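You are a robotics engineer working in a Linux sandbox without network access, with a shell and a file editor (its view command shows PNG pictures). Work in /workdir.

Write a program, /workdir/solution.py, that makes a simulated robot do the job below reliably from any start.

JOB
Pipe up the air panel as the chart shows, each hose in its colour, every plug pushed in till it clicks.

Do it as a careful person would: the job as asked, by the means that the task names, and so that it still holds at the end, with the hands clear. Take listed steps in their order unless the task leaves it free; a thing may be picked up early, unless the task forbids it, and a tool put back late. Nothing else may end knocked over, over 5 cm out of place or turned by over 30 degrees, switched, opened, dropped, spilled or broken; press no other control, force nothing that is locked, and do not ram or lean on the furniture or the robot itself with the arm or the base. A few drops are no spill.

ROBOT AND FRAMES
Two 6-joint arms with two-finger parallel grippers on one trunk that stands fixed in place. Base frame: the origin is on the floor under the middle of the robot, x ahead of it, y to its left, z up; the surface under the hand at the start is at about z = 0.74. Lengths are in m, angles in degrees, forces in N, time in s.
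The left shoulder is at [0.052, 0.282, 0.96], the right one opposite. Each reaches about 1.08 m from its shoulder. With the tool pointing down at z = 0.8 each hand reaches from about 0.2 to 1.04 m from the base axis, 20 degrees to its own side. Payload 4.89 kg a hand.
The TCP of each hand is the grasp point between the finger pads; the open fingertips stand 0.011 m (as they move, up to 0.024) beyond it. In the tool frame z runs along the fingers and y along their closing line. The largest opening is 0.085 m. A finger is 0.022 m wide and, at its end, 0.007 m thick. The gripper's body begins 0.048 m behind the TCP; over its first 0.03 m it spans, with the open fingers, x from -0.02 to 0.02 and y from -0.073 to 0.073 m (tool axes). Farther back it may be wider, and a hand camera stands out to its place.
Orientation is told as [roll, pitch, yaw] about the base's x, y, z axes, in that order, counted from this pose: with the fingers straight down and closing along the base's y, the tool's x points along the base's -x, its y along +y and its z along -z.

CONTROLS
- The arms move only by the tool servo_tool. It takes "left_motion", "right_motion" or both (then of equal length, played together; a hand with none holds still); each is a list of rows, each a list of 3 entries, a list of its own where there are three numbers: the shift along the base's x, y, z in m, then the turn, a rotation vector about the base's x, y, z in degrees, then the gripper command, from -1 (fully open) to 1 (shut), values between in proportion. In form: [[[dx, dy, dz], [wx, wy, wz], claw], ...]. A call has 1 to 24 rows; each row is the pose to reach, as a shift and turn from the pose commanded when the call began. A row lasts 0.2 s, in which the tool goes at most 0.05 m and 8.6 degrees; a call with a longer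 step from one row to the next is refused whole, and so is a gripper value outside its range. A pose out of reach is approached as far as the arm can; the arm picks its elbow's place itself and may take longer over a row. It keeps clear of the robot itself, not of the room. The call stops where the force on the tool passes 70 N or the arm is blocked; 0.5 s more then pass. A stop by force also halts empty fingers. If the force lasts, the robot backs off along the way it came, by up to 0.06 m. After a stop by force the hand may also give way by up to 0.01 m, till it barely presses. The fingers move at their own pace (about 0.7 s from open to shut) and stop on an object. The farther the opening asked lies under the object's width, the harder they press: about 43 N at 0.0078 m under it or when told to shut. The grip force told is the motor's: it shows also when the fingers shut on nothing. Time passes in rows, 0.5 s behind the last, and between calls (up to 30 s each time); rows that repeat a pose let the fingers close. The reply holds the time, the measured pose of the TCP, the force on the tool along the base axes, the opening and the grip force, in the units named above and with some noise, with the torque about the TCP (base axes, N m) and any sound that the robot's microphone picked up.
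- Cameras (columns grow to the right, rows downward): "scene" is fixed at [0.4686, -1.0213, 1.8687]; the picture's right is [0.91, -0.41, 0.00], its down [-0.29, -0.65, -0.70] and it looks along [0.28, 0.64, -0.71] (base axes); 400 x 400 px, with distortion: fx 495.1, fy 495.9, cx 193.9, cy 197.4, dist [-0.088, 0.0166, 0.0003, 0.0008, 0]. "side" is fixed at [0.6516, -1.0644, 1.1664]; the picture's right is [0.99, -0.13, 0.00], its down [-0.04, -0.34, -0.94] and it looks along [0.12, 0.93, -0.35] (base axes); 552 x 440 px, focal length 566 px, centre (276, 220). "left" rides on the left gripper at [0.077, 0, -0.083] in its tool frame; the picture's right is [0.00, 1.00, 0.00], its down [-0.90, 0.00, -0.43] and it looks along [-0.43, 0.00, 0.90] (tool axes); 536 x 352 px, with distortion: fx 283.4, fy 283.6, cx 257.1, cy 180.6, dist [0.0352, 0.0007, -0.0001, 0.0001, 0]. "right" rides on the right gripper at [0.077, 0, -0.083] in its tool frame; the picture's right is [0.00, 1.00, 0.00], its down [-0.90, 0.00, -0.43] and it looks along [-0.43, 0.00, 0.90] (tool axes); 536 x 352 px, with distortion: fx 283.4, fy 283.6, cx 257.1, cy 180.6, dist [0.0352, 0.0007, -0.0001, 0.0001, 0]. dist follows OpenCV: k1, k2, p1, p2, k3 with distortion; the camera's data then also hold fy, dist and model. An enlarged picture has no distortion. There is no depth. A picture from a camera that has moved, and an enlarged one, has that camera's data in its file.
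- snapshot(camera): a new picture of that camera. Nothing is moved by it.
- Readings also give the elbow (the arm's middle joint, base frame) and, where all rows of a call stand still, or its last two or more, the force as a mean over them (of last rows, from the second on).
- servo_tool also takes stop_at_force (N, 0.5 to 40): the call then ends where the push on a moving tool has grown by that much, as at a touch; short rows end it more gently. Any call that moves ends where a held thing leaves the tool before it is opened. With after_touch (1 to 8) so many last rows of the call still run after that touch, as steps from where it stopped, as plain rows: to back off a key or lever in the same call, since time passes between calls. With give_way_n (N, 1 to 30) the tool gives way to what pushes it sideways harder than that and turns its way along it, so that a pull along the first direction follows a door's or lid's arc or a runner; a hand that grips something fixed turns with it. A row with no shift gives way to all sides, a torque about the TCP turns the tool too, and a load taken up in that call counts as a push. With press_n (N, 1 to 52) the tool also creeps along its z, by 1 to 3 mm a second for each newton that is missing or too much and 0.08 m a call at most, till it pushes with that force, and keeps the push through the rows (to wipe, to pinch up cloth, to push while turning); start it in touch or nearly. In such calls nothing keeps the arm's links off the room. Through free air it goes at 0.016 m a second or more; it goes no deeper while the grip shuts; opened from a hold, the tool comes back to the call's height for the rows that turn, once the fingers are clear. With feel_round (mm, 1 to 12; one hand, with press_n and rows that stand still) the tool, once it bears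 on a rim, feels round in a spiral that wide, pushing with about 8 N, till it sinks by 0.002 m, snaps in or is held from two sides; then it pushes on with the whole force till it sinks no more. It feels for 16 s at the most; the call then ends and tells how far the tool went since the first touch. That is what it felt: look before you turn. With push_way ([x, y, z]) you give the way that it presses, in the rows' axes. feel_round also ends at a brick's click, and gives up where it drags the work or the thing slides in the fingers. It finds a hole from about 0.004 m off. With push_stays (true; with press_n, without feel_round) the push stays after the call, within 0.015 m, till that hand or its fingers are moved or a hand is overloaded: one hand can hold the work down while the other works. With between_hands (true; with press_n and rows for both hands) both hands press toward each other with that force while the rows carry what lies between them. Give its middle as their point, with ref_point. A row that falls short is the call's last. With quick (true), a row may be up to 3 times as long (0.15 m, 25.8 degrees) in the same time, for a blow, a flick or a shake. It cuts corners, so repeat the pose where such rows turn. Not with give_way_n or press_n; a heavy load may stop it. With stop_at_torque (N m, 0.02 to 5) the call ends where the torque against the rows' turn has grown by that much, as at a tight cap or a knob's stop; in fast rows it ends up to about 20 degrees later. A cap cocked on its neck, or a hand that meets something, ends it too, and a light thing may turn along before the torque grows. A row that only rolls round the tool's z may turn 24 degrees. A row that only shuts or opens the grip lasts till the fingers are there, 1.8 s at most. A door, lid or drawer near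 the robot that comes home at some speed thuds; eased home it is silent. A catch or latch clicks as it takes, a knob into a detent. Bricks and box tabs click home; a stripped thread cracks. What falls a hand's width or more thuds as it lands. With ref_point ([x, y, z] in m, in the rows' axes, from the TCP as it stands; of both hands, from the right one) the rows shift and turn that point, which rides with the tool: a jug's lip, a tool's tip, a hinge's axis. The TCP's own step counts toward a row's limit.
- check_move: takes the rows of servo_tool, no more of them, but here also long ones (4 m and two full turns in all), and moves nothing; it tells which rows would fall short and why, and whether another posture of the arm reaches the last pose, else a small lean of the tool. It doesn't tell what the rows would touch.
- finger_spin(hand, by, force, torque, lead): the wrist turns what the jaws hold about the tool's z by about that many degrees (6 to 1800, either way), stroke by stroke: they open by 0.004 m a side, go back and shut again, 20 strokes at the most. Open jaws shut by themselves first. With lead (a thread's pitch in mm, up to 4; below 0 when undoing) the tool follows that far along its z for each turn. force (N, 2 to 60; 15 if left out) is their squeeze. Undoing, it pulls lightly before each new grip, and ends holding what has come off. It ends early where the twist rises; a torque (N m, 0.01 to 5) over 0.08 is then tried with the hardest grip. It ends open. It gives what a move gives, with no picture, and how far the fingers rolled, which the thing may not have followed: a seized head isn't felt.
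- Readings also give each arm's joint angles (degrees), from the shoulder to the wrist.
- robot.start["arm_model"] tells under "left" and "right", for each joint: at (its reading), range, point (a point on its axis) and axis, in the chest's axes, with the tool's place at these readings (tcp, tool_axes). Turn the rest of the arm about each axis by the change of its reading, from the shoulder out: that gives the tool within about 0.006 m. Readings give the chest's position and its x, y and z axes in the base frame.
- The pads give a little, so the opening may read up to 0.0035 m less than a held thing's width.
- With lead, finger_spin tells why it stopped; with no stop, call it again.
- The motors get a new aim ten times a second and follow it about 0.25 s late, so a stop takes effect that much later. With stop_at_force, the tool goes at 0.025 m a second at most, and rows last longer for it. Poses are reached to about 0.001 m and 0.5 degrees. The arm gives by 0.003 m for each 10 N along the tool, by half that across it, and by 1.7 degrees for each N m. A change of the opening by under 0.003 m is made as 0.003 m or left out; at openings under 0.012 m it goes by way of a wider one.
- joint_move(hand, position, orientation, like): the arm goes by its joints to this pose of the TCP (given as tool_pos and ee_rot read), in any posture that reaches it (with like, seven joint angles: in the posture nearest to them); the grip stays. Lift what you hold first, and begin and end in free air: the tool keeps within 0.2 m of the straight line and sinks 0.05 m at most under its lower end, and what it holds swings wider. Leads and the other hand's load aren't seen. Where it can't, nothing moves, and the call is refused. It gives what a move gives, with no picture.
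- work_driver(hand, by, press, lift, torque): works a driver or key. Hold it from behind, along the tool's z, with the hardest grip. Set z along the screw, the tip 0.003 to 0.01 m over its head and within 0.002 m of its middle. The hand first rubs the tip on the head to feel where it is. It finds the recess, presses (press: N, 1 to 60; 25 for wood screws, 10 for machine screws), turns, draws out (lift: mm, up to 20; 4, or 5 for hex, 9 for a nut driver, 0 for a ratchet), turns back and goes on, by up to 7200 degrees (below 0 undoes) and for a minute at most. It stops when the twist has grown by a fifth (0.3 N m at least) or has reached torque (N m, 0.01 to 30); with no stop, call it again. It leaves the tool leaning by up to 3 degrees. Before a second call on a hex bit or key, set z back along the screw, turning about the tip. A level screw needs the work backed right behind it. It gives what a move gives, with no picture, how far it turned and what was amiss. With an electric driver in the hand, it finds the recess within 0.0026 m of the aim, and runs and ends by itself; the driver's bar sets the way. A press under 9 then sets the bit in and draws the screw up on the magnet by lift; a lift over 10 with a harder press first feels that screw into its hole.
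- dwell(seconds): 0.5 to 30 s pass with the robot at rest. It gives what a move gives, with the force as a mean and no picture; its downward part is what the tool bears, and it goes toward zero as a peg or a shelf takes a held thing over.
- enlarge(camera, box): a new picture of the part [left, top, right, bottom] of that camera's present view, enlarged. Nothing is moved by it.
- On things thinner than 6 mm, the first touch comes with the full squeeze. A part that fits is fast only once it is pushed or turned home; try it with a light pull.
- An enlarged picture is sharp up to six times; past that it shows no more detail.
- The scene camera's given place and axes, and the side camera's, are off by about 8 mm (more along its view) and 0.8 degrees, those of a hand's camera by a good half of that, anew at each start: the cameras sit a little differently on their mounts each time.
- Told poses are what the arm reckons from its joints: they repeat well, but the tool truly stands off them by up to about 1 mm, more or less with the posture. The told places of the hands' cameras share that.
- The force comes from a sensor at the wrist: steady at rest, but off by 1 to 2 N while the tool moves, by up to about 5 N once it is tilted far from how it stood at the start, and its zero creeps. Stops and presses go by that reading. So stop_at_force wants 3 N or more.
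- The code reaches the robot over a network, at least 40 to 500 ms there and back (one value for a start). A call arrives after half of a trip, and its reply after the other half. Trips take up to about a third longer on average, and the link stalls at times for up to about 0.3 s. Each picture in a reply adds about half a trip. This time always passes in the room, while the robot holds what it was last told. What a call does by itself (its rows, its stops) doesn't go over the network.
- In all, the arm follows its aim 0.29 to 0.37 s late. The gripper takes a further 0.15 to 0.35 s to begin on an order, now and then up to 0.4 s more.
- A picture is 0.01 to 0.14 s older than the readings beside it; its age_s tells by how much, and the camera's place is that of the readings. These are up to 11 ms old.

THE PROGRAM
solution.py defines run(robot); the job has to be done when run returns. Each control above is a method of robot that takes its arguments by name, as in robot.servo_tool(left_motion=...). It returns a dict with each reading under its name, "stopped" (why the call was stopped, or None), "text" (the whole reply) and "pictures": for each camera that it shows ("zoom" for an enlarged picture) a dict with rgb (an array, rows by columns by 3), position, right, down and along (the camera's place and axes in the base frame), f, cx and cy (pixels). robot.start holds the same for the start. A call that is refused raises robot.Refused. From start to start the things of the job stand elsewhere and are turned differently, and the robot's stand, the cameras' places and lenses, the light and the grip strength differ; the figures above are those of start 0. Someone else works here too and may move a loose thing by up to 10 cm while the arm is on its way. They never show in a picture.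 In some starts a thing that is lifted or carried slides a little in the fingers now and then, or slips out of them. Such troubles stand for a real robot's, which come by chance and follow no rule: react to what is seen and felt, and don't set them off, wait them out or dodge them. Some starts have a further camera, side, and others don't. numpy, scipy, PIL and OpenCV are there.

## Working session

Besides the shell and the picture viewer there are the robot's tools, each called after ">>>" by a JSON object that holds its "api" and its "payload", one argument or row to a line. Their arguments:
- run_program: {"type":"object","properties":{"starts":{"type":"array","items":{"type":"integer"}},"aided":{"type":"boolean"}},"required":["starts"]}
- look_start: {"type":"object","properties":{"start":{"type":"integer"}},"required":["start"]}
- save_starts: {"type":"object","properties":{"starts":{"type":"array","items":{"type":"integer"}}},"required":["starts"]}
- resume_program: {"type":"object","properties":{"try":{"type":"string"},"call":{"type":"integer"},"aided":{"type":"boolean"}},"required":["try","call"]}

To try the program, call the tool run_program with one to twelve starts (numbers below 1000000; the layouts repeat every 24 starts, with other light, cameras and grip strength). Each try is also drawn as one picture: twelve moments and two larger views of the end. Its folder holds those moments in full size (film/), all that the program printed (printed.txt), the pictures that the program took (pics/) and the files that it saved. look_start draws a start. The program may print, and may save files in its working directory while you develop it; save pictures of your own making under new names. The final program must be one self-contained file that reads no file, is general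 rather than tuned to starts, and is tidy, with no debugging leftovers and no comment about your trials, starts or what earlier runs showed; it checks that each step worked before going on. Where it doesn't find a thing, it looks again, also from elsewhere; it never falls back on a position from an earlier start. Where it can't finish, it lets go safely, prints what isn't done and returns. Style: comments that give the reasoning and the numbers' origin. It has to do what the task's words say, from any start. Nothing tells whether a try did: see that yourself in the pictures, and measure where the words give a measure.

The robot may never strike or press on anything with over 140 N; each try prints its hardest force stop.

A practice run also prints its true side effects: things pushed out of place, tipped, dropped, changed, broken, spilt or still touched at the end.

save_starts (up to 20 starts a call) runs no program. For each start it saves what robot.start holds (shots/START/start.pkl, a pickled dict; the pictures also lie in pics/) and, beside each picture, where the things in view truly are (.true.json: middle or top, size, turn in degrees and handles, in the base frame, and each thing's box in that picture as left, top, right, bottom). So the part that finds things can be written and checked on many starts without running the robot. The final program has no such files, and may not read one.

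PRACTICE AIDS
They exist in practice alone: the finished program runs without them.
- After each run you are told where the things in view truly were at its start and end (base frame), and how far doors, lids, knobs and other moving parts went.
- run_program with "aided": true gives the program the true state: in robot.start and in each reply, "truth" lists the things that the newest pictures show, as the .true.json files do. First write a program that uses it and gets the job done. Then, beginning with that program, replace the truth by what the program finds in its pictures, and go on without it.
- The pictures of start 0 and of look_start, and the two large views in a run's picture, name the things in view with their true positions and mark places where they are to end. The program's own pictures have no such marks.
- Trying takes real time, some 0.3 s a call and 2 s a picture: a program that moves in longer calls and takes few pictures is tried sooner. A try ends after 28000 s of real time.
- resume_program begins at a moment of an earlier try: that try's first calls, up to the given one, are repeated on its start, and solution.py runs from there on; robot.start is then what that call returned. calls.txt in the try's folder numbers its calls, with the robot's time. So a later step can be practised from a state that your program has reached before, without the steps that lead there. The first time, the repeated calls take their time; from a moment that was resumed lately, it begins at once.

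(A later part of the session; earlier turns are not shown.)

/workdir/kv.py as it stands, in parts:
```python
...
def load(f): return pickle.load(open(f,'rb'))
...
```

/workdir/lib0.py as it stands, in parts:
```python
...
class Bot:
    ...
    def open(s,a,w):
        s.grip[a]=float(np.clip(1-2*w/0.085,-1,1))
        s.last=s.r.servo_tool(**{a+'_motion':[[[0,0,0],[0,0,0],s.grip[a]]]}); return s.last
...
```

```bash
cd /workdir; cat src/p1.py; cat src/p4.py
```

```text
"""Pipe up the air panel as its chart shows.

Each arm serves the half of the panel on its own side. A plug is taken from the bench with the
hand slanted along it, so that a quarter turn stands it stem down with the hose clear of the
palm. While the first plug of a hose goes to its port, the other end is trailed out beside the
panel, where it can be taken in the same way. Everything is found with the hand cameras, which
are first calibrated on the panel's own ports. A plug counts as done once it has clicked and is
seen to sit flush; after a slip or a miss the work goes on from a fresh look.

Lengths are in m, angles in degrees, forces in N, all in the base frame unless said otherwise.
"""
import itertools
from contextlib import suppress

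import cv2
import numpy as np
from scipy.optimize import least_squares
from scipy.spatial.transform import Rotation
import pickle  #DBG

# ---------------------------------------------------------------------------------------------
# The parts, as measured from enlarged pictures
# ---------------------------------------------------------------------------------------------

BENCH_Z = 0.74      # given with the job; only a first guess, the ports give the true height
PORT_H = 0.054      # top of a port's blue ring over the bench
RING_R = 0.0085
RING_H = 0.003
PLATE_H = 0.006

# Panel frame: origin on the bench midway between the two AIR ports, u away from the robot,
# v to its left. Side +1 is the pusher half (left), -1 the gate half (right).
PORTS = {(side, name): (u, side * v) for side in (1, -1) for name, u, v in (
    ("AIR", 0, 0.023), ("P", 0, 0.107), ("A", 0, 0.150), ("B", 0, 0.193),
    ("OUT", 0.105, 0.085), ("IN", 0.105, 0.220 if side > 0 else 0.180))}
PLATE = (-0.055, 0.155, -0.31, 0.31)
BENCH_HALF = 0.65   # from the panel's middle to the bench's ends
# What stands on the plate, as boxes: u from, u to, v from, v to, height over the bench.
BRIGHT_FIXTURES = [
    (0.100, 0.141, -0.008, 0.008, 0.032),       # brass inlet
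    (0.079, 0.131, 0.260, 0.272, 0.040),        # yellow plates on the cylinders' rods
    (0.079, 0.131, -0.232, -0.220, 0.040),
]
FIXTURES = BRIGHT_FIXTURES + [
    (-0.020, 0.020, -0.042, 0.042, 0.036),      # AIR block
    (0.020, 0.100, -0.022, 0.022, 0.046),       # regulator
    (0.052, 0.088, -0.018, 0.018, 0.058),       # its gauge
    (-0.015, 0.015, 0.090, 0.258, 0.042),       # valves with their coils and buttons
    (-0.015, 0.015, -0.258, -0.090, 0.042),
    (0.087, 0.123, 0.070, 0.262, 0.036),        # cylinders with their rods
    (0.087, 0.123, -0.222, -0.070, 0.036),
]

# A plug is a hexagonal body with a steel stem in front and a ferrule for the hose behind.
# Its "centre" is the body's, its "axis" points to the stem's tip.
BODY_HALF = 0.012
BODY_R = 0.0075     # to a corner
BODY_FLAT = 0.0065  # to a flat
CHAMFER = 0.001     # round its back end
TIP = 0.024         # centre to the stem's tip
TAIL = 0.022        # centre to where the hose leaves the ferrule
# The turned parts, as radius against place along the axis.
STEM = [(0.0140, 0.00285), (0.0185, 0.00285), (0.0229, 0.00285), (TIP, 0.0018)]
FERRULE = [(-0.0130, 0.0047), (-0.0188, 0.0042), (-TAIL, 0.0027)]
HOSE_LEN = 0.285
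HOSE_R = 0.002

# Hue ranges of the three plastics. The ports' rings are a paler blue within the same range.
HUES = {"blue": (198, 248), "green": (118, 184), "orange": (8, 38)}

UP = np.array([0.0, 0.0, 1.0])


class Setback(Exception):
    """A step did not work out; the state has to be looked at again before going on."""


# ---------------------------------------------------------------------------------------------
# Geometry
# ---------------------------------------------------------------------------------------------

def unit(v):
    v = np.asarray(v, float)
    return v / np.maximum(np.linalg.norm(v, axis=-1, keepdims=True), 1e-12)


def dist(a, b):
    return np.linalg.norm(np.asarray(a) - np.asarray(b), axis=-1)


def turn(axis, angle):
    return Rotation.from_rotvec(unit(axis) * np.radians(angle)).as_matrix()


def turn_between(start, end):
    """Rotation vector, in degrees, that takes orientation start to end."""
    return Rotation.from_matrix(end @ start.T).as_rotvec(degrees=True)


def angle_between(a, b):
    return np.degrees(np.arccos(np.clip(unit(a) @ unit(b), -1, 1)))


def level(azimuth):
    """The level unit vector at this angle from the base's x."""
    return np.array([np.cos(np.radians(azimuth)), np.sin(np.radians(azimuth)), 0.0])


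def azimuth_of(v):
    return np.degrees(np.arctan2(v[1], v[0]))


def frame(z, x):
    """Orientation with this z axis and its x axis as near to x as can be."""
    z = unit(z)
    x = unit(x - z * (x @ z))
    return np.stack([x, np.cross(z, x), z], 1)


def slanted(azimuth, tilt):
    """Tool leaning by tilt from straight down toward azimuth, its closing line level.

    With a positive tilt the camera hangs under the hand, with a negative one it rides on top.
    """
    c, s = np.cos(np.radians(tilt)), np.sin(np.radians(tilt))
    return frame(level(azimuth) * s - UP * c, -level(azimuth) * c - UP * s)


def blend(start, end, t):
    """The pose at fraction t of the straight way between two poses (position, orientation)."""
    part = Rotation.from_rotvec(turn_between(start[1], end[1]) * t, degrees=True).as_matrix()
    return start[0] + (end[0] - start[0]) * t, part @ start[1]


class Linkage:
    """Kinematics of one arm, sized from the robot's own arm model.

    The left arm mirrors the right one, so both are worked out as a right arm. The wrist is kept
    in the posture that it starts in, which is the one that reaches farthest.
    """

    def __init__(self, start, name):
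        model = start["arm_model"][name]
        used = [0, 1, 3, 4, 5, 6]   # the model's third joint is a dummy
        self.mirror = np.diag([1.0, -1.0 if name == "left" else 1.0, 1.0])
        point = np.array(model["point"])[used] @ self.mirror
        axis = np.array(model["axis"])[used] @ self.mirror
        across = axis[1] * np.sign(axis[1, 1])

        def span(a, b):
            return np.linalg.norm((b - a) - across * ((b - a) @ across))

        self.base = point[0] + np.array(start["chest position"]) @ self.mirror
        self.upper, self.fore = span(point[0], point[2]), span(point[2], point[3])
        self.offset = (point[4] - point[0]) @ across
        self.knuckle = abs((point[5] - point[4]) @ axis[4])
        self.hand = abs((np.array(model["tcp"]) @ self.mirror - point[4]) @ axis[5])
        self.low, self.high = np.array(model["range"])[used].T
        self.foot = self.base @ self.mirror

    def forward(self, joints):
        """For rows of joint angles: TCPs, orientations, and points along forearm and wrist."""
        q = np.radians(np.atleast_2d(joints)).T[:, :, None]
        out = np.cos(q[0]) * [1, 0, 0] + np.sin(q[0]) * [0, 1, 0]
        side = np.cross(UP, out)
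        elbow = self.base + self.upper * (np.sin(q[1]) * out + np.cos(q[1]) * UP)
        wrist = elbow + self.fore * (np.sin(q[1] + q[2]) * out + np.cos(q[1] + q[2]) * UP)
        dip = q[1] + q[2] - q[3]
        link = np.cos(dip) * out - np.sin(dip) * UP
        z = side * np.cos(q[4]) - (np.sin(dip) * out + np.cos(dip) * UP) * np.sin(q[4])
        x = -link * np.cos(q[5]) - np.cross(z, link) * np.sin(q[5])
        bend = wrist + self.offset * side
        tcp = bend + self.knuckle * link + self.hand * z
        limb = [elbow + (wrist - elbow) * t for t in (0.4, 0.6, 0.8)]
        limb += [wrist - 0.02 * side, (wrist + bend) / 2, bend - 0.02 * link, bend + 0.04 * link]
        axes = np.stack([x, np.cross(z, x), z], 2)
        return tcp @ self.mirror, self.mirror @ axes @ self.mirror, np.stack(limb, 1) @ self.mirror

    def inverse(self, pose, spare=0.0):
        """Joint angles for a pose, or None. spare keeps that many degrees more off the limits."""
        p, axes = self.mirror @ pose[0], self.mirror @ pose[1] @ self.mirror
        x, z = axes[:, 0], axes[:, 2]
        w = p - self.hand * z - self.base
        radius = np.hypot(w[0], w[1])
        if radius < 2 * self.offset:
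            return None
        swing = np.arctan2(w[1], w[0]) - np.arcsin(self.offset / radius)
        out = np.array([np.cos(swing), np.sin(swing), 0.0])
        side = np.array([-out[1], out[0], 0.0])
        if abs(z @ side) > 0.95:    # near where two wrist axes line up and the joints race
            return None
        dip = np.arctan2(-z @ out, -z[2])
        link = np.cos(dip) * out - np.sin(dip) * UP
        w = w - self.knuckle * link
        ahead, high = w @ out, w[2]
        cos = (ahead**2 + high**2 - self.upper**2 - self.fore**2) / (2 * self.upper * self.fore)
        if abs(cos) > 1:
            return None
        elbow = np.arccos(cos)
        lift = np.arctan2(ahead, high) - np.arctan2(self.fore * np.sin(elbow),
                                                    self.upper + self.fore * cos)
        q = np.degrees([swing, lift, elbow, lift + elbow - dip, np.arccos(z @ side),
                        np.arctan2(-x @ np.cross(z, link), -x @ link)])
        # A nearly straight elbow leaves no reach for corrections, so it gets the widest berth.
        margin = np.array([2, 2, 6, 2, 2, 2]) + spare * np.array([1, 1, 2, 1, 1, 1])
        return q if np.all(q > self.low + margin) and np.all(q < self.high - 2 - spare) else None


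class View:
    """A picture with its camera. fix is the mount's error: shift and turn in camera axes."""

    def __init__(self, picture, fix=None):
        self.picture = picture
        self.rgb = np.asarray(picture["rgb"])
        self.position = np.array(picture["position"], float)
        self.axes = frame(unit(picture["along"]), np.array(picture["right"], float))
        if fix is not None:
            self.position = self.position + self.axes @ fix[:3]
            self.axes = self.axes @ Rotation.from_rotvec(fix[3:]).as_matrix()
        self.focal = np.array([picture["f"], picture.get("fy", picture["f"])], float)
        # The camera's data count from the picture's corner, array indices from a pixel's middle.
        self.centre = np.array([picture["cx"], picture["cy"]], float) - 0.5
        self.lens = np.array(picture.get("dist", np.zeros(5)), float)
        self.size = np.array(self.rgb.shape[1::-1])
        self.tints = {}
        self.hidden = {colour: False for colour in HUES}

    def distort(self, xy):
        k1, k2, p1, p2, k3 = self.lens
        x, y = xy[..., 0], xy[..., 1]
        r = np.minimum(x * x + y * y, 2.0)  # the lens model only holds within the picture
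        gain = 1 + r * (k1 + r * (k2 + r * k3))
        return np.stack([x * gain + 2 * p1 * x * y + p2 * (r + 2 * x * x),
                         y * gain + p1 * (r + 2 * y * y) + 2 * p2 * x * y], -1)

    def project(self, points):
        local = (np.asarray(points) - self.position) @ self.axes
        xy = local[..., :2] / np.maximum(local[..., 2:], 1e-3)
        return self.centre + self.focal * self.distort(xy)

    def ray(self, pixels):
        seen = (np.asarray(pixels, float) - self.centre) / self.focal
        xy = seen
        for _ in range(8):
            xy = xy + seen - self.distort(xy)
        return unit(xy @ self.axes[:, :2].T + self.axes[:, 2])

    def at_height(self, pixels, z):
        """Where the pixels' rays meet the level z; far away for rays that do not point down."""
        ray = self.ray(pixels)
        return self.position + ray * ((z - self.position[2]) / np.minimum(ray[..., 2:], -0.02))

    def scale(self, points):
        """Pixels per metre at these points."""
        return self.focal[0] / np.maximum((np.asarray(points) - self.position) @ self.axes[:, 2], 1e-3)

    def shows(self, points, border=2):
        pixels = self.project(points)
        return np.all((pixels > border) & (pixels < self.size - 1 - border), axis=-1)

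    def tint(self, colour, allow_glare=True):
        """Per pixel, how strongly it has this colour: 0 for grey or another hue, about 0.7 for
        the plastic, in sun or shade alike."""
        if (colour, allow_glare) not in self.tints:
            rgb = cv2.GaussianBlur(self.rgb.astype(np.float32), (0, 0), 0.7)
            hue = cv2.cvtColor(rgb, cv2.COLOR_RGB2HSV)[..., 0]
            top = rgb.max(2)
            # Near the top of the camera's range a colour pales to about half, and its hue
            # drifts by some 10 degrees.
            glare = np.clip((top - 200) / 45, 0, 1) * allow_glare
            low, high = HUES[colour]
            gate = np.clip((np.minimum(hue - low, high - hue) + 11 * glare) / 6 + 0.5, 0, 1)
            purity = (top - rgb.min(2)) / (top + 18)    # 18 mutes dark grain
            self.tints[colour, allow_glare] = gate * np.minimum(purity * (1 + 0.7 * glare), 0.8)
        return self.tints[colour, allow_glare]

    def blueness(self):
        return cv2.GaussianBlur(self.rgb[..., 2].astype(np.float32) - self.rgb[..., 0], (0, 0), 0.7)

    def loose(self, colour):
        """The tint, less the parts that are marked as showing something else of that colour."""
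        return self.tint(colour) * ~np.asarray(self.hidden[colour])

    def mask(self, colour):
        # Grey things under a colour cast stay below 0.25, plastic in glare above 0.4.
        return (self.loose(colour) > 0.34).astype(np.uint8)


# ---------------------------------------------------------------------------------------------
# Keeping clear of things, and choosing a grasp
# ---------------------------------------------------------------------------------------------

PAD_HALF = 0.011    # half a finger's width, given with the robot
PAD_END = 0.024     # how far the nearly shut fingertips stand beyond the TCP, likewise
PAD_THICK = 0.007
ARCH_H = 0.21       # how high a fitted hose may stand over the bench
AWKWARD = 7         # on best_grasp's scale of costs


def hand_spheres(opening):
    """Spheres (x, y, z, radius; tool axes) that fill the hand, sized from pictures of it."""
    def link(start, end, count, half_width):
        return [(x, y, z, 0.007) for y, z in np.linspace(start, end, count)
                for x in (0.007 - half_width, half_width - 0.007)]

    half = opening / 2
    # Each finger hangs on two links, which swing back by 13 mm as it opens from 25 mm to the full.
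    back = 0.013 * np.clip((opening - 0.025) / 0.06, 0, 1)
    joint, knuckle = (half + 0.026, -0.027 - back), (0.060, -0.070 - 1.3 * back)
    finger = [(x, half + PAD_THICK / 2, z - back, 0.004) for x in (-0.007, 0.007)
              for z in (0.020, 0.012, 0.004, -0.004)]
    finger += link((half + 0.0075, -back), (half + 0.016, -0.017 - back), 3, 0.0135)
    finger += link(joint, knuckle, 5, 0.0135)
    finger += link((half + 0.008, -0.021 - back), (0.013, -0.065), 4, 0.0195)
    finger += [(0, 0.040, -0.085, 0.020)]
    body = [(0, 0, z, 0.042) for z in (-0.10, -0.13, -0.16)] + [(0, 0, z, 0.05) for z in (-0.19, -0.24)]
    camera = [(0.084, 0, -0.098, 0.024), (0.055, 0, -0.120, 0.015), (-0.043, 0, -0.106, 0.022)]
    return np.concatenate([finger, np.array(finger) * [1, -1, 1, 1], body, camera])


def box_gap(points, low, high):
    """Distance from points to boxes; below 0 inside."""
    out = np.maximum(low - points, points - high)
    return np.linalg.norm(np.maximum(out, 0), axis=-1) + np.minimum(out.max(-1), 0)


class Room:
    """What is known of the bench: the panel, the chart, and which ports hold which colour."""
    # Bench and plate count as this much lower, so that fingertips that just touch them have as
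    # much clearance as is asked of everything else.
    SINK = 0.004

    def __init__(self):
        self.panel = self.chart = None
        self.filled = {}

    def gap(self, points, but=None):
        """Distance from each point to the nearest hard thing, leaving out the port but."""
        if self.panel is None:
            return points[..., 2] - BENCH_Z - ARCH_H
        local = self.panel.local(points)
        boxes = np.array(FIXTURES + [PLATE + (PLATE_H - self.SINK,)])
        low = np.column_stack([boxes[:, 0], boxes[:, 2], -np.ones(len(boxes))])
        gaps = [local[..., 2] + self.SINK, box_gap(local[..., None, :], low, boxes[:, [1, 3, 4]]).min(-1)]
        for key, place in PORTS.items():
            if key != but:
                top = PORT_H + (BODY_HALF + TAIL if key in self.filled else 0)
                polar = np.stack([dist(local[..., :2], place), local[..., 2]], -1)
                gaps.append(box_gap(polar, -1, np.array([RING_R + 0.001, top])))
        if self.chart:
            # The board, with 0.15 behind it for its prop.
            half = Chart.WIDTH / 2
            gaps.append(box_gap((points - self.chart.origin) @ self.chart.axes,
                                np.array([0, -half, 0]), np.array([0.15, half, Chart.HEIGHT])))
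        return np.min(gaps, axis=0)

    def arch_gap(self, points):
        """Distance from each point to the space that the fitted hoses may take up.

        An arch leans by up to 0.045, and one that stands on the front row alone may sag back as
        far as the second row. The hand may brush one, but must not get in under it and lift.
        """
        gaps = [np.ones(points.shape[:-1])]
        for a, b in itertools.combinations(self.filled, 2):
            if a[0] == b[0] and self.filled[a] == self.filled[b]:
                low, high = np.sort([PORTS[a], PORTS[b]], axis=0) + [[-0.03, -0.045], [0.045, 0.045]]
                gaps.append(box_gap(self.panel.local(points), np.append(low, -1),
                                    np.array([max(high[0], 0.11), high[1], ARCH_H])))
        return np.min(gaps, axis=0)

    def clearance(self, arm, joints, opening, but=None):
        """For rows of joint angles, how near the arm and its hand come to anything hard, and how
        near to the fitted hoses."""
        tcp, axes, limb = arm.linkage.forward(joints)
        spheres = hand_spheres(opening)
        centres = np.concatenate([tcp[:, None] + spheres[:, :3] @ axes.transpose(0, 2, 1), limb], 1)
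        radii = np.append(spheres[:, 3], [0.05] * limb.shape[1])
        return (self.gap(centres, but) - radii).min(1), (self.arch_gap(centres) - radii).min(1)

    def room_at(self, arm, pose, opening, spare=0.0, but=None):
        """The two clearances at a pose; -1 if the arm can't get there."""
        joints = arm.linkage.inverse(pose, spare)
        return -np.ones(2) if joints is None else np.ravel(self.clearance(arm, joints, opening, but))

    def veiled(self, view):
        return hide_fixed(view, self.panel, self.chart, self.filled)


def between_pads(plug, width):
    """A plug (in tool axes) as jaws of this width must hold it: square to their closing line,
    and across its flats (13 mm) or its corners (15 mm)."""
    axis, closing = unit(plug.axis * [1, 0, 1]), np.array([0.0, 1.0, 0.0])
    axes = np.stack([axis, closing, np.cross(axis, closing)], 1) @ turn([1, 0, 0], 30 * (width < 0.0141))
    return Plug(plug.colour, plug.centre * [1, 0, 1], axes)


class Grasp:
    """A way to take a loose plug from its two sides.

    twist is the hand's azimuth from the way the hose leaves, and tilt the hand's as for a level
    plug. With little twist and the hand leaning back over the hose by about 45 degrees, the plug
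    can go straight to its port. Any other grasp only serves to shift it. A plug that lies askew
    is turned by the closing jaws. play is the room beside each pad, and over keeps the
    fingertips higher.
    """

    def __init__(self, plug, floor, twist, tilt, play, over):
        self.twist, self.tilt = twist, tilt  #DBG
        skew = np.radians(abs((twist + 90) % 180 - 90))
        self.opening = 2 * (BODY_R * np.cos(skew) + BODY_HALF * np.sin(skew) + play)
        self.direct = abs(twist) <= 20 and tilt <= -32 and not over
        self.azimuth = azimuth_of(-plug.axis) + twist
        axes = slanted(self.azimuth, tilt)
        # The fingertips' lowest part goes beside the body's middle, 6 mm under its axis. For
        # plugging in it goes 4 mm farther back, so that no finger reaches past the body.
        heel = axes @ [PAD_HALF * np.clip(tilt / 45, -1, 1), 0, PAD_END]
        p = 0.004 * self.direct * level(self.azimuth) - heel
        p[2] = over - 0.006 - self.lowest(axes)
        pitch = turn(np.cross(UP, plug.axis), plug.pitch())
        p, axes = plug.centre + pitch @ p, pitch @ axes
        p[2] = max(p[2], floor + 0.0005 - self.lowest(axes))
        self.pose, self.up = (p, axes), pitch @ UP

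    @staticmethod
    def lowest(axes):
        return min((axes @ [x, 0, PAD_END])[2] for x in (-PAD_HALF, PAD_HALF))

    def backed(self, distance):
        return self.pose[0] + distance * self.up, self.pose[1]

    def caught(self, clutter, margin):
        """How many of these points the fingers would come down on or sweep up."""
        x, y, z = ((clutter - self.pose[0]) @ self.pose[1]).T
        return np.sum((np.abs(x) < PAD_HALF + margin) & (z < PAD_END + margin)
                      & (np.abs(y) < self.opening / 2 + PAD_THICK + margin))


def clutter_round(plug, plugs, hoses):
    """Points on top of whatever else lies near a plug."""
    points = [np.zeros((0, 3))]
    for colour, hose in hoses.items():
        along, aside, _ = ((hose - plug.centre) @ plug.axes).T
        own = (np.abs(aside) < 0.013) & (along < 0.02) & (colour == plug.colour)
        points.append(hose[~own] + UP * HOSE_R)
    shape = [[x, y, 0.003] for x in np.linspace(-BODY_HALF, BODY_HALF, 7) for y in (-BODY_R, 0, BODY_R)]
    shape += [[x, 0, 0.003] for x in (-TAIL, -0.017, 0.018, TIP)]
    for other in plugs:
        if other.colour != plug.colour or dist(other.centre, plug.centre) > 0.013:
            points.append(Plug.lying(other.colour, other.centre, azimuth_of(other.axis)).at(shape))
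    points = np.concatenate(points)
    return points[dist(points, plug.centre) < 0.06]


def best_grasp(arm, room, plug, clutter):
    """The cheapest grasp of a plug that the arm can make, and its cost; (inf, None) if none.

    Shifting a plug first costs 3; grazing a neighbour costs less than that, catching it more.
    A grasp that costs over AWKWARD is likely to go wrong.
    """
    # The fingertips come down a little behind the middle, which may be on the plate's edge.
    options, floor = [], room.panel.floor([plug.centre, plug.centre - 0.008 * plug.axis]).max()
    for twist, tilt, play, over in itertools.product(
            [t + flip for t in (0, 10, -10, 20, -20, 32, -32, 45, -45) for flip in (0, 180)],
            (-45, -40, -33, -20, 0, 15, 30), (0.005, 0.0025), (0, 2 * HOSE_R)):
        # Fingertips that stay over a neighbour hose only grip well if they stand upright.
        if not over or tilt == 0:
            grasp = Grasp(plug, floor, twist, tilt, play, over)
            skew = abs((twist + 90) % 180 - 90)
            # At 45 degrees a body may jam corner to corner, or shoot out of the jaws.
            cost = 0.04 * skew + 2.2 * (skew > 40) + 0.5 * (play < 0.004) + 1.5 * (over > 0)
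            cost += 0.06 * (tilt + 45) if grasp.direct else 3 + 0.01 * abs(tilt + 10)
            options.append((cost, grasp))
    best = np.inf, None
    for cost, grasp in sorted(options, key=lambda option: option[0]):
        if cost >= best[0]:
            break
        gap, arch_gap = np.minimum(*(room.room_at(arm, grasp.backed(d), grasp.opening, 1) for d in (0, 0.03)))
        if gap > 0.003:
            cost += 100 * max(-0.025 - arch_gap, 0)
            hit, near = grasp.caught(clutter, 0), grasp.caught(clutter, 0.0015)
            cost += 4 * min(hit / 3, 1) + 0.1 * hit + 0.7 * min(near / 3, 1)
            cost += 0.5 * (arm.linkage.inverse(grasp.pose, 4) is None)
            best = min(best, (cost, grasp), key=lambda option: option[0])
    return best
```

```bash
cd /workdir; cat src/dbg.py; cat src/res.py; cat mk.py; cat mont.py; cat edit.py; cat lg.sh sh.sh; ls runs/026_start262/pics | grep png | tr '\n' ' ' | cut -c1-2500
```

```text
_N = [0]
TAG = ['']
_T = [0.0]
np.set_printoptions(precision=4, suppress=True, linewidth=200)
def note(*a):
    with open('log.txt', 'a') as f: print(f'[{_T[0]:.1f}]', *a, file=f)
def log(arm, n, options):
    r = arm.reading; _T[0] = r['time']
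    note(f"   {arm.name[0]} n={n} {options or ''} p={r[arm.name+'_tool_pos']} q={np.round(arm.joints()).astype(int).tolist()} F={arm.force().round(1).tolist()} w={arm.width()} {r.get('heard','')} {(r['stopped'] or '')[:160]}")
def keep(arm, view, reply):
    _N[0] += 1
    view.n = _N[0]
    pickle.dump(dict(picture=view.picture, fix=arm.fix, pose=arm.pose(), arm=arm.name, tag=TAG[0], width=arm.width(), mount=arm.mount, time=arm.reading['time'], truth=reply.get('truth')), open(f"k{_N[0]:03d}.pkl", "wb"))
    note(f"   pic k{_N[0]:03d} {TAG[0]}")
def dump(**k):
    with open('dump.pkl', 'ab') as f: pickle.dump(dict(k, n=_N[0], time=_T[0]), f)
def pl(p): return p.colour, p.centre, p.axes
def watch_side(arm, tag):
    TAG[0] = tag
    cam = 'scene'
    v = View(arm.robot.start['pictures'][cam]); c = v.project(arm.pose()[0] * [1, 1, 0] + [0, 0, .85]); h = 65
    c = np.clip(c, h, v.size - h)
    r = arm.robot.enlarge(camera=cam, box=[int(x) for x in (*(c - h), *(c + h))]); keep(arm, View(r['pictures']['zoom']), r)


def restore(robot, run_name, picture):
    """Rebuild the program's state at a kept picture of an earlier run."""
    import os
    d = f'/workdir/runs/{run_name}/'
    now = robot.start
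    first = pickle.load(open(f'/workdir/shots/{run_name.split("start")[1]}/start.pkl', 'rb'))
    class R:
        def __getattr__(self, n): return first if n == 'start' else getattr(robot, n)
    room = Room()
    F = {n: Fitter(Arm(R(), n), room) for n in ('right', 'left')}
    k = pickle.load(open(d + f'k{picture:03d}.pkl', 'rb'))
    D = []
    with open(d + 'dump.pkl', 'rb') as f:
        while True:
            try: D.append(pickle.load(f))
            except EOFError: break
    fit = F[k['arm']]
    for f in F.values():
        f.arm.reading = now; f.arm.aim = f.arm.pose(); f.arm.opening = 0 if f.arm.width() < 0.017 else f.arm.width()
    fit.arm.fix = k['fix']
    for x in D:
        if x['n'] > picture: break
        if x['kind'] == 'cal': room.panel = F[x['arm']].panel = Panel(x['origin'], x['yaw'])
        if x['kind'] == 'chart': room.chart = Chart(x['origin'], x['yaw'])
        if x['kind'] == 'measure' and fit.arm.opening == 0:
            fit.held = Plug(*x['plug']).carried(pickle.load(open(d + f"k{x['n']:03d}.pkl", 'rb'))['pose'], HOME)
    return fit, F
# mk.py RUN PIC 'python body'  -> src/e1.py
import sys
body='\n'.join('    '+l for l in sys.argv[3].strip().split('\n'))
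open('src/e1.py','w').write(open('src/res.py').read()+f'''
WIRE = {{(s, k): c for s in (-1, 1) for c, ks in (('blue', ('P', 'AIR')), ('green', ('A', 'OUT')), ('orange', ('B', 'IN'))) for k in ks}}
def run(robot):
    f, F = restore(robot, {sys.argv[1]!r}, {sys.argv[2]})
{body}
''')
import sys, cv2, numpy as np
def mont(files, cols, scale=1.0, out='tmp/m.png', labels=None):
    ims=[]
    for i,f in enumerate(files):
        im=cv2.imread(f) if isinstance(f,str) else f
        if im is None: im=np.zeros((100,100,3),np.uint8)
        if scale!=1: im=cv2.resize(im,None,fx=scale,fy=scale,interpolation=cv2.INTER_CUBIC if scale>1 else cv2.INTER_AREA)
        im=im.copy()
        if labels: cv2.putText(im,str(labels[i]),(3,14),0,0.5,(0,255,255),1)
        ims.append(im)
    h=max(i.shape[0] for i in ims); w=max(i.shape[1] for i in ims)
    rows=(len(ims)+cols-1)//cols
    M=np.zeros((rows*h,cols*w,3),np.uint8)
    for k,i in enumerate(ims):
        M[(k//cols)*h:(k//cols)*h+i.shape[0],(k%cols)*w:(k%cols)*w+i.shape[1]]=i
    cv2.imwrite(out,M)
if __name__=='__main__':
    mont(sys.argv[4:],int(sys.argv[2]),float(sys.argv[3]),sys.argv[1],labels=[f.split('/')[-1] for f in sys.argv[4:]])
def sub(f,old,new,count=1):
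    s=open('src/'+f).read()
    assert s.count(old)>=1,(f,old)
    assert count!=1 or s.count(old)==1,('many',f,old)
    open('src/'+f,'w').write(s.replace(old,new))
def between(f,a,b,new):
    s=open('src/'+f).read(); i=s.index(a); j=s.index(b,i) if b else len(s)
    open('src/'+f,'w').write(s[:i]+new+s[j:])
#!/bin/sh
# lg.sh RUN from to [all]
if [ -n "$4" ]; then F="^NOTHING"; else F="   [rl] n="; fi
awk -v a=$2 -v b=$3 '{t=substr($1,2)+0; if (t>=a && t<=b) print}' runs/$1/log.txt | grep -v "$F" | cut -c1-${W:-210}
#!/bin/sh
# sh.sh run cols scale n n n ...
r=$1; c=$2; s=$3; shift; shift; shift; f=""
for n in "$@"; do f="$f $(ls runs/$r/k$(printf %03d $n).pkl)"; done
python3 kv.py tmp/m.png $c $s $f
000_left.png 000_right.png 000_scene.png 000_side.png 003_right.png 006_zoom.png 009_zoom.png 011_zoom.png 014_zoom.png 016_right.png 019_zoom.png 021_zoom.png 024_zoom.png 031_zoom.png 040_zoom.png 041_zoom.png 048_zoom.png 052_zoom.png 054_zoom.png 057_zoom.png 064_zoom.png 070_zoom.png 071_zoom.png 078_zoom.png 081_zoom.png 083_zoom.png 086_zoom.png 088_zoom.png 095_zoom.png 1000_zoom.png 1002_zoom.png 1004_zoom.png 1006_zoom.png 1008_zoom.png 1012_zoom.png 1014_zoom.png 1016_zoom.png 1018_zoom.png 1020_zoom.png 1022_zoom.png 1024_zoom.png 1029_zoom.png 1031_zoom.png 1033_zoom.png 1035_zoom.png 1037_zoom.png 1039_zoom.png 103_zoom.png 1041_zoom.png 1043_zoom.png 1047_zoom.png 1049_zoom.png 1051_zoom.png 1053_zoom.png 1055_zoom.png 1057_zoom.png 1059_zoom.png 1063_zoom.png 1065_zoom.png 1067_zoom.png 1069_zoom.png 1071_zoom.png 1073_zoom.png 1075_zoom.png 1077_zoom.png 1081_zoom.png 1083_zoom.png 1085_zoom.png 1087_zoom.png 1089_zoom.png 1091_zoom.png 1093_zoom.png 1098_zoom.png 1100_zoom.png 1102_zoom.png 1104_zoom.png 1106_zoom.png 1108_zoom.png 1110_zoom.png 1112_zoom.png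 1116_zoom.png 1118_zoom.png 1120_zoom.png 1122_zoom.png 1124_zoom.png 1126_zoom.png 1128_zoom.png 1132_zoom.png 1134_zoom.png 1136_zoom.png 1138_zoom.png 113_zoom.png 1140_zoom.png 1142_zoom.png 1144_zoom.png 1146_zoom.png 1150_zoom.png 1152_zoom.png 1154_zoom.png 1156_zoom.png 1158_zoom.png 1160_zoom.png 1163_zoom.png 1167_zoom.png 1169_zoom.png 116_zoom.png 1171_zoom.png 1173_zoom.png 1175_zoom.png 1177_zoom.png 1179_zoom.png 1181_zoom.png 1185_zoom.png 1187_zoom.png 1189_zoom.png 118_zoom.png 1191_zoom.png 1193_zoom.png 1195_zoom.png 1197_zoom.png 1201_zoom.png 1203_zoom.png 1205_zoom.png 1207_zoom.png 1209_zoom.png 120_zoom.png 1211_zoom.png 1213_zoom.png 1215_zoom.png 1219_zoom.png 1221_zoom.png 1223_zoom.png 1225_zoom.png 1227_zoom.png 122_zoom.png 1230_zoom.png 1232_zoom.png 1236_zoom.png 1238_zoom.png 1240_zoom.png 1242_zoom.png 1244_zoom.png 1246_zoom.png 1248_zoom.png 1250_zoom.png 1254_zoom.png 1256_zoom.png 1258_zoom.png 125_zoom.png 1260_zoom.png 1263_zoom.png 1265_zoom.png 1267_zoom.png 1269_zoom.png 1271_zoom.png 1273_zoom.png 1277_zoom.png 1279_zoom.png 1281_zoom.png 1283_zoom.png 1285_zoom.png 1287_zoom.png 1289_zoom.png 1291_zoom.png 1293_zoom.png 1297_zoom.png 1299_zoom.png 1301_zoom.png 1303_zoom.png 1305_zoom.png 1307_zoom.png 1309_zoom.png 1313_zoom.png 1315_zoom.png 1317_zoom.png 1319_zoom.png 131_zoom.png 1321_zoom.png 1323_zoom.png 1325_zoom.png 1327_zoom.png
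```

```bash
cd /workdir; python3 - <<'E'
import os,json,re
import numpy as np
d='runs/026_start262/'
T={int(l.split()[0]):(l.split()[1],l.split()[3]) for l in open(d+'calls.txt')}
fs=sorted([f for f in os.listdir(d+'pics') if f.endswith('.png')],key=lambda f:int(f.split('_')[0]))
for f in fs:
    n=int(f.split('_')[0])
    if 225<n<400:
        j=json.load(open(d+'pics/'+f[:-4]+'.json'))
        print(f,T.get(n),np.round(j['position'],3).tolist(),np.round(j['along'],2).tolist(),round(j['f']))
E
```

```text
227_zoom.png ('475.7', 'enlarge') [0.821, -0.404, 0.87] [-0.01, 0.95, -0.31] 1120
230_left.png ('479.0', 'enlarge') [0.682, 0.05, 1.205] [0.43, -0.0, -0.9] 283
233_zoom.png ('483.7', 'servo_tool') [0.757, 0.158, 1.097] [-0.0, -0.08, -1.0] 460
235_zoom.png ('487.0', 'servo_tool') [0.727, 0.231, 1.035] [0.13, -0.76, -0.63] 448
237_zoom.png ('488.6', 'enlarge') [0.579, 0.057, 0.997] [0.82, 0.0, -0.57] 423
239_zoom.png ('495.8', 'enlarge') [0.646, 0.096, 0.953] [0.58, -0.0, -0.81] 648
241_zoom.png ('498.0', 'enlarge') [0.84, 0.37, 1.123] [0.51, -0.0, -0.86] 464
243_zoom.png ('500.3', 'enlarge') [0.85, 0.341, 0.944] [0.0, -0.1, -1.0] 564
245_zoom.png ('502.4', 'enlarge') [0.93, 0.348, 0.945] [0.0, -0.1, -1.0] 570
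252_zoom.png ('512.3', 'servo_tool') [0.899, 0.357, 0.9] [-0.01, 0.33, -0.94] 669
259_zoom.png ('520.1', 'enlarge') [0.582, 0.058, 0.846] [0.94, -0.0, -0.33] 665
260_zoom.png ('522.2', 'servo_tool') [0.582, 0.058, 0.846] [0.94, -0.0, -0.33] 1277
267_zoom.png ('532.3', 'enlarge') [0.582, 0.056, 0.848] [0.94, 0.0, -0.33] 661
268_zoom.png ('534.8', 'servo_tool') [0.582, 0.056, 0.848] [0.94, 0.0, -0.33] 1277
270_zoom.png ('536.2', 'servo_tool') [0.582, 0.056, 0.833] [0.96, 0.0, -0.28] 645
271_zoom.png ('537.4', 'servo_tool') [0.582, 0.056, 0.833] [0.96, 0.0, -0.28] 1237
277_zoom.png ('544.7', 'enlarge') [0.536, 0.056, 0.861] [0.96, 0.0, -0.27] 1028
280_zoom.png ('550.3', 'servo_tool') [0.729, 0.204, 1.122] [0.27, 0.0, -0.96] 452
282_zoom.png ('553.0', 'servo_tool') [0.78, 0.107, 1.114] [0.43, 0.01, -0.9] 450
284_zoom.png ('555.4', 'servo_tool') [0.721, -0.041, 1.106] [0.51, 0.01, -0.86] 452
286_zoom.png ('557.3', 'servo_tool') [0.646, -0.092, 1.12] [0.35, 0.01, -0.94] 452
288_zoom.png ('559.0', 'servo_tool') [0.563, 0.107, 1.121] [0.27, 0.01, -0.96] 452
290_zoom.png ('561.5', 'servo_tool') [0.516, 0.055, 1.067] [0.71, 0.01, -0.7] 419
292_zoom.png ('563.7', 'servo_tool') [0.688, -0.003, 1.121] [0.27, 0.0, -0.96] 400
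294_zoom.png ('566.0', 'servo_tool') [0.704, 0.127, 1.122] [0.27, 0.0, -0.96] 422
298_zoom.png ('572.3', 'servo_tool') [0.73, 0.204, 1.121] [0.27, 0.0, -0.96] 450
300_zoom.png ('575.3', 'servo_tool') [0.779, 0.109, 1.115] [0.43, 0.01, -0.9] 452
303_zoom.png ('577.9', 'enlarge') [0.722, -0.039, 1.108] [0.5, 0.0, -0.86] 450
305_zoom.png ('581.3', 'servo_tool') [0.646, -0.091, 1.12] [0.35, 0.01, -0.94] 452
307_zoom.png ('583.3', 'enlarge') [0.563, 0.106, 1.121] [0.27, 0.0, -0.96] 450
309_zoom.png ('585.5', 'enlarge') [0.678, 0.031, 1.104] [0.09, -0.04, -1.0] 1139
311_zoom.png ('587.9', 'enlarge') [0.724, 0.119, 1.104] [0.09, -0.04, -1.0] 1147
315_zoom.png ('594.6', 'enlarge') [0.73, 0.203, 1.122] [0.26, 0.01, -0.96] 450
317_zoom.png ('598.2', 'enlarge') [0.779, 0.108, 1.115] [0.43, 0.01, -0.9] 450
319_zoom.png ('600.3', 'enlarge') [0.722, -0.04, 1.106] [0.51, 0.0, -0.86] 452
321_zoom.png ('602.1', 'enlarge') [0.645, -0.092, 1.12] [0.35, 0.0, -0.94] 450
324_zoom.png ('606.2', 'servo_tool') [0.563, 0.108, 1.122] [0.27, 0.0, -0.96] 450
326_zoom.png ('608.4', 'servo_tool') [0.516, 0.056, 1.067] [0.71, 0.01, -0.7] 421
328_zoom.png ('610.8', 'servo_tool') [0.688, -0.003, 1.122] [0.26, 0.0, -0.96] 400
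330_zoom.png ('612.9', 'servo_tool') [0.704, 0.127, 1.122] [0.26, 0.0, -0.96] 424
334_zoom.png ('619.9', 'servo_tool') [0.73, 0.205, 1.122] [0.26, 0.0, -0.96] 450
336_zoom.png ('621.7', 'servo_tool') [0.779, 0.108, 1.114] [0.43, 0.01, -0.9] 450
338_zoom.png ('623.2', 'servo_tool') [0.722, -0.04, 1.106] [0.5, 0.01, -0.86] 450
340_zoom.png ('627.0', 'servo_tool') [0.646, -0.091, 1.12] [0.35, 0.0, -0.94] 450
342_zoom.png ('629.2', 'servo_tool') [0.563, 0.108, 1.122] [0.27, 0.01, -0.96] 452
344_zoom.png ('631.6', 'servo_tool') [0.753, 0.066, 0.952] [0.1, 0.0, -1.0] 581
346_zoom.png ('633.8', 'servo_tool') [0.771, 0.156, 0.951] [0.1, 0.0, -1.0] 577
351_zoom.png ('640.1', 'enlarge') [0.73, 0.205, 1.122] [0.27, 0.0, -0.96] 450
353_zoom.png ('642.3', 'enlarge') [0.779, 0.108, 1.114] [0.43, 0.01, -0.9] 448
355_zoom.png ('644.0', 'enlarge') [0.722, -0.04, 1.107] [0.5, 0.0, -0.86] 450
357_zoom.png ('646.9', 'servo_tool') [0.645, -0.091, 1.119] [0.35, 0.0, -0.94] 452
359_zoom.png ('648.3', 'enlarge') [0.563, 0.107, 1.121] [0.27, 0.0, -0.96] 452
361_zoom.png ('651.4', 'enlarge') [0.516, 0.057, 1.067] [0.71, 0.01, -0.7] 421
363_zoom.png ('653.9', 'enlarge') [0.688, -0.003, 1.121] [0.27, 0.01, -0.96] 401
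365_zoom.png ('656.1', 'enlarge') [0.704, 0.127, 1.122] [0.27, 0.0, -0.96] 422
369_zoom.png ('663.7', 'enlarge') [0.73, 0.205, 1.121] [0.27, 0.01, -0.96] 450
371_zoom.png ('665.4', 'enlarge') [0.779, 0.109, 1.114] [0.43, 0.0, -0.9] 450
374_zoom.png ('669.9', 'servo_tool') [0.721, -0.039, 1.107] [0.5, 0.01, -0.86] 450
376_zoom.png ('673.0', 'servo_tool') [0.645, -0.091, 1.119] [0.35, 0.0, -0.94] 452
378_zoom.png ('675.3', 'servo_tool') [0.564, 0.108, 1.122] [0.26, 0.0, -0.96] 450
380_zoom.png ('677.5', 'servo_tool') [0.679, 0.03, 1.104] [0.09, -0.04, -1.0] 1140
382_zoom.png ('681.1', 'servo_tool') [0.724, 0.119, 1.104] [0.09, -0.04, -1.0] 1140
386_zoom.png ('686.5', 'servo_tool') [0.73, 0.205, 1.121] [0.26, 0.0, -0.96] 448
388_zoom.png ('688.4', 'servo_tool') [0.779, 0.109, 1.114] [0.43, 0.0, -0.9] 450
390_zoom.png ('690.1', 'servo_tool') [0.722, -0.04, 1.107] [0.5, 0.01, -0.86] 450
392_zoom.png ('692.6', 'servo_tool') [0.645, -0.091, 1.119] [0.35, 0.01, -0.94] 450
394_zoom.png ('694.8', 'servo_tool') [0.563, 0.108, 1.121] [0.27, 0.0, -0.96] 450
396_zoom.png ('697.2', 'servo_tool') [0.516, 0.056, 1.067] [0.71, 0.01, -0.7] 421
398_zoom.png ('699.4', 'servo_tool') [0.687, -0.002, 1.121] [0.27, 0.0, -0.96] 400
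```

```bash
cd /workdir; P=runs/026_start262/pics; python3 mont.py tmp/m.png 4 0.75 $P/252_zoom.png $P/259_zoom.png $P/267_zoom.png $P/270_zoom.png $P/277_zoom.png $P/280_zoom.png $P/288_zoom.png $P/290_zoom.png $P/292_zoom.png $P/294_zoom.png $P/309_zoom.png $P/344_zoom.png; sed -n 245,300p runs/026_start262/calls.txt | tr '\n' ';'
```

```text
245 502.4 s enlarge;246 505.9 s servo_tool;247 506.1 s enlarge;248 508.1 s servo_tool;249 508.3 s enlarge;250 510.6 s servo_tool;251 510.8 s enlarge;252 512.3 s servo_tool;253 512.5 s enlarge;254 514.1 s servo_tool;255 515.3 s servo_tool;256 516.6 s servo_tool;257 516.8 s enlarge;258 519.9 s servo_tool;259 520.1 s enlarge;260 522.2 s servo_tool;261 522.4 s enlarge;262 524.4 s servo_tool;263 524.6 s enlarge;264 529.0 s servo_tool;265 529.2 s enlarge;266 532.1 s servo_tool;267 532.3 s enlarge;268 534.8 s servo_tool;269 535.0 s enlarge;270 536.2 s servo_tool;271 537.4 s servo_tool;272 539.1 s servo_tool;273 539.3 s enlarge;274 542.2 s servo_tool;275 542.4 s enlarge;276 544.5 s servo_tool;277 544.7 s enlarge;278 546.6 s servo_tool;279 546.8 s enlarge;280 550.3 s servo_tool;281 550.5 s enlarge;282 553.0 s servo_tool;283 553.2 s enlarge;284 555.4 s servo_tool;285 555.6 s enlarge;286 557.3 s servo_tool;287 557.5 s enlarge;288 559.0 s servo_tool;289 560.3 s servo_tool;290 561.5 s servo_tool;291 561.7 s enlarge;292 563.7 s servo_tool;293 563.9 s enlarge;294 566.0 s servo_tool;295 566.2 s enlarge;296 568.4 s servo_tool;297 568.6 s enlarge;298 572.3 s servo_tool;299 572.5 s enlarge;300 575.3 s servo_tool;
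```

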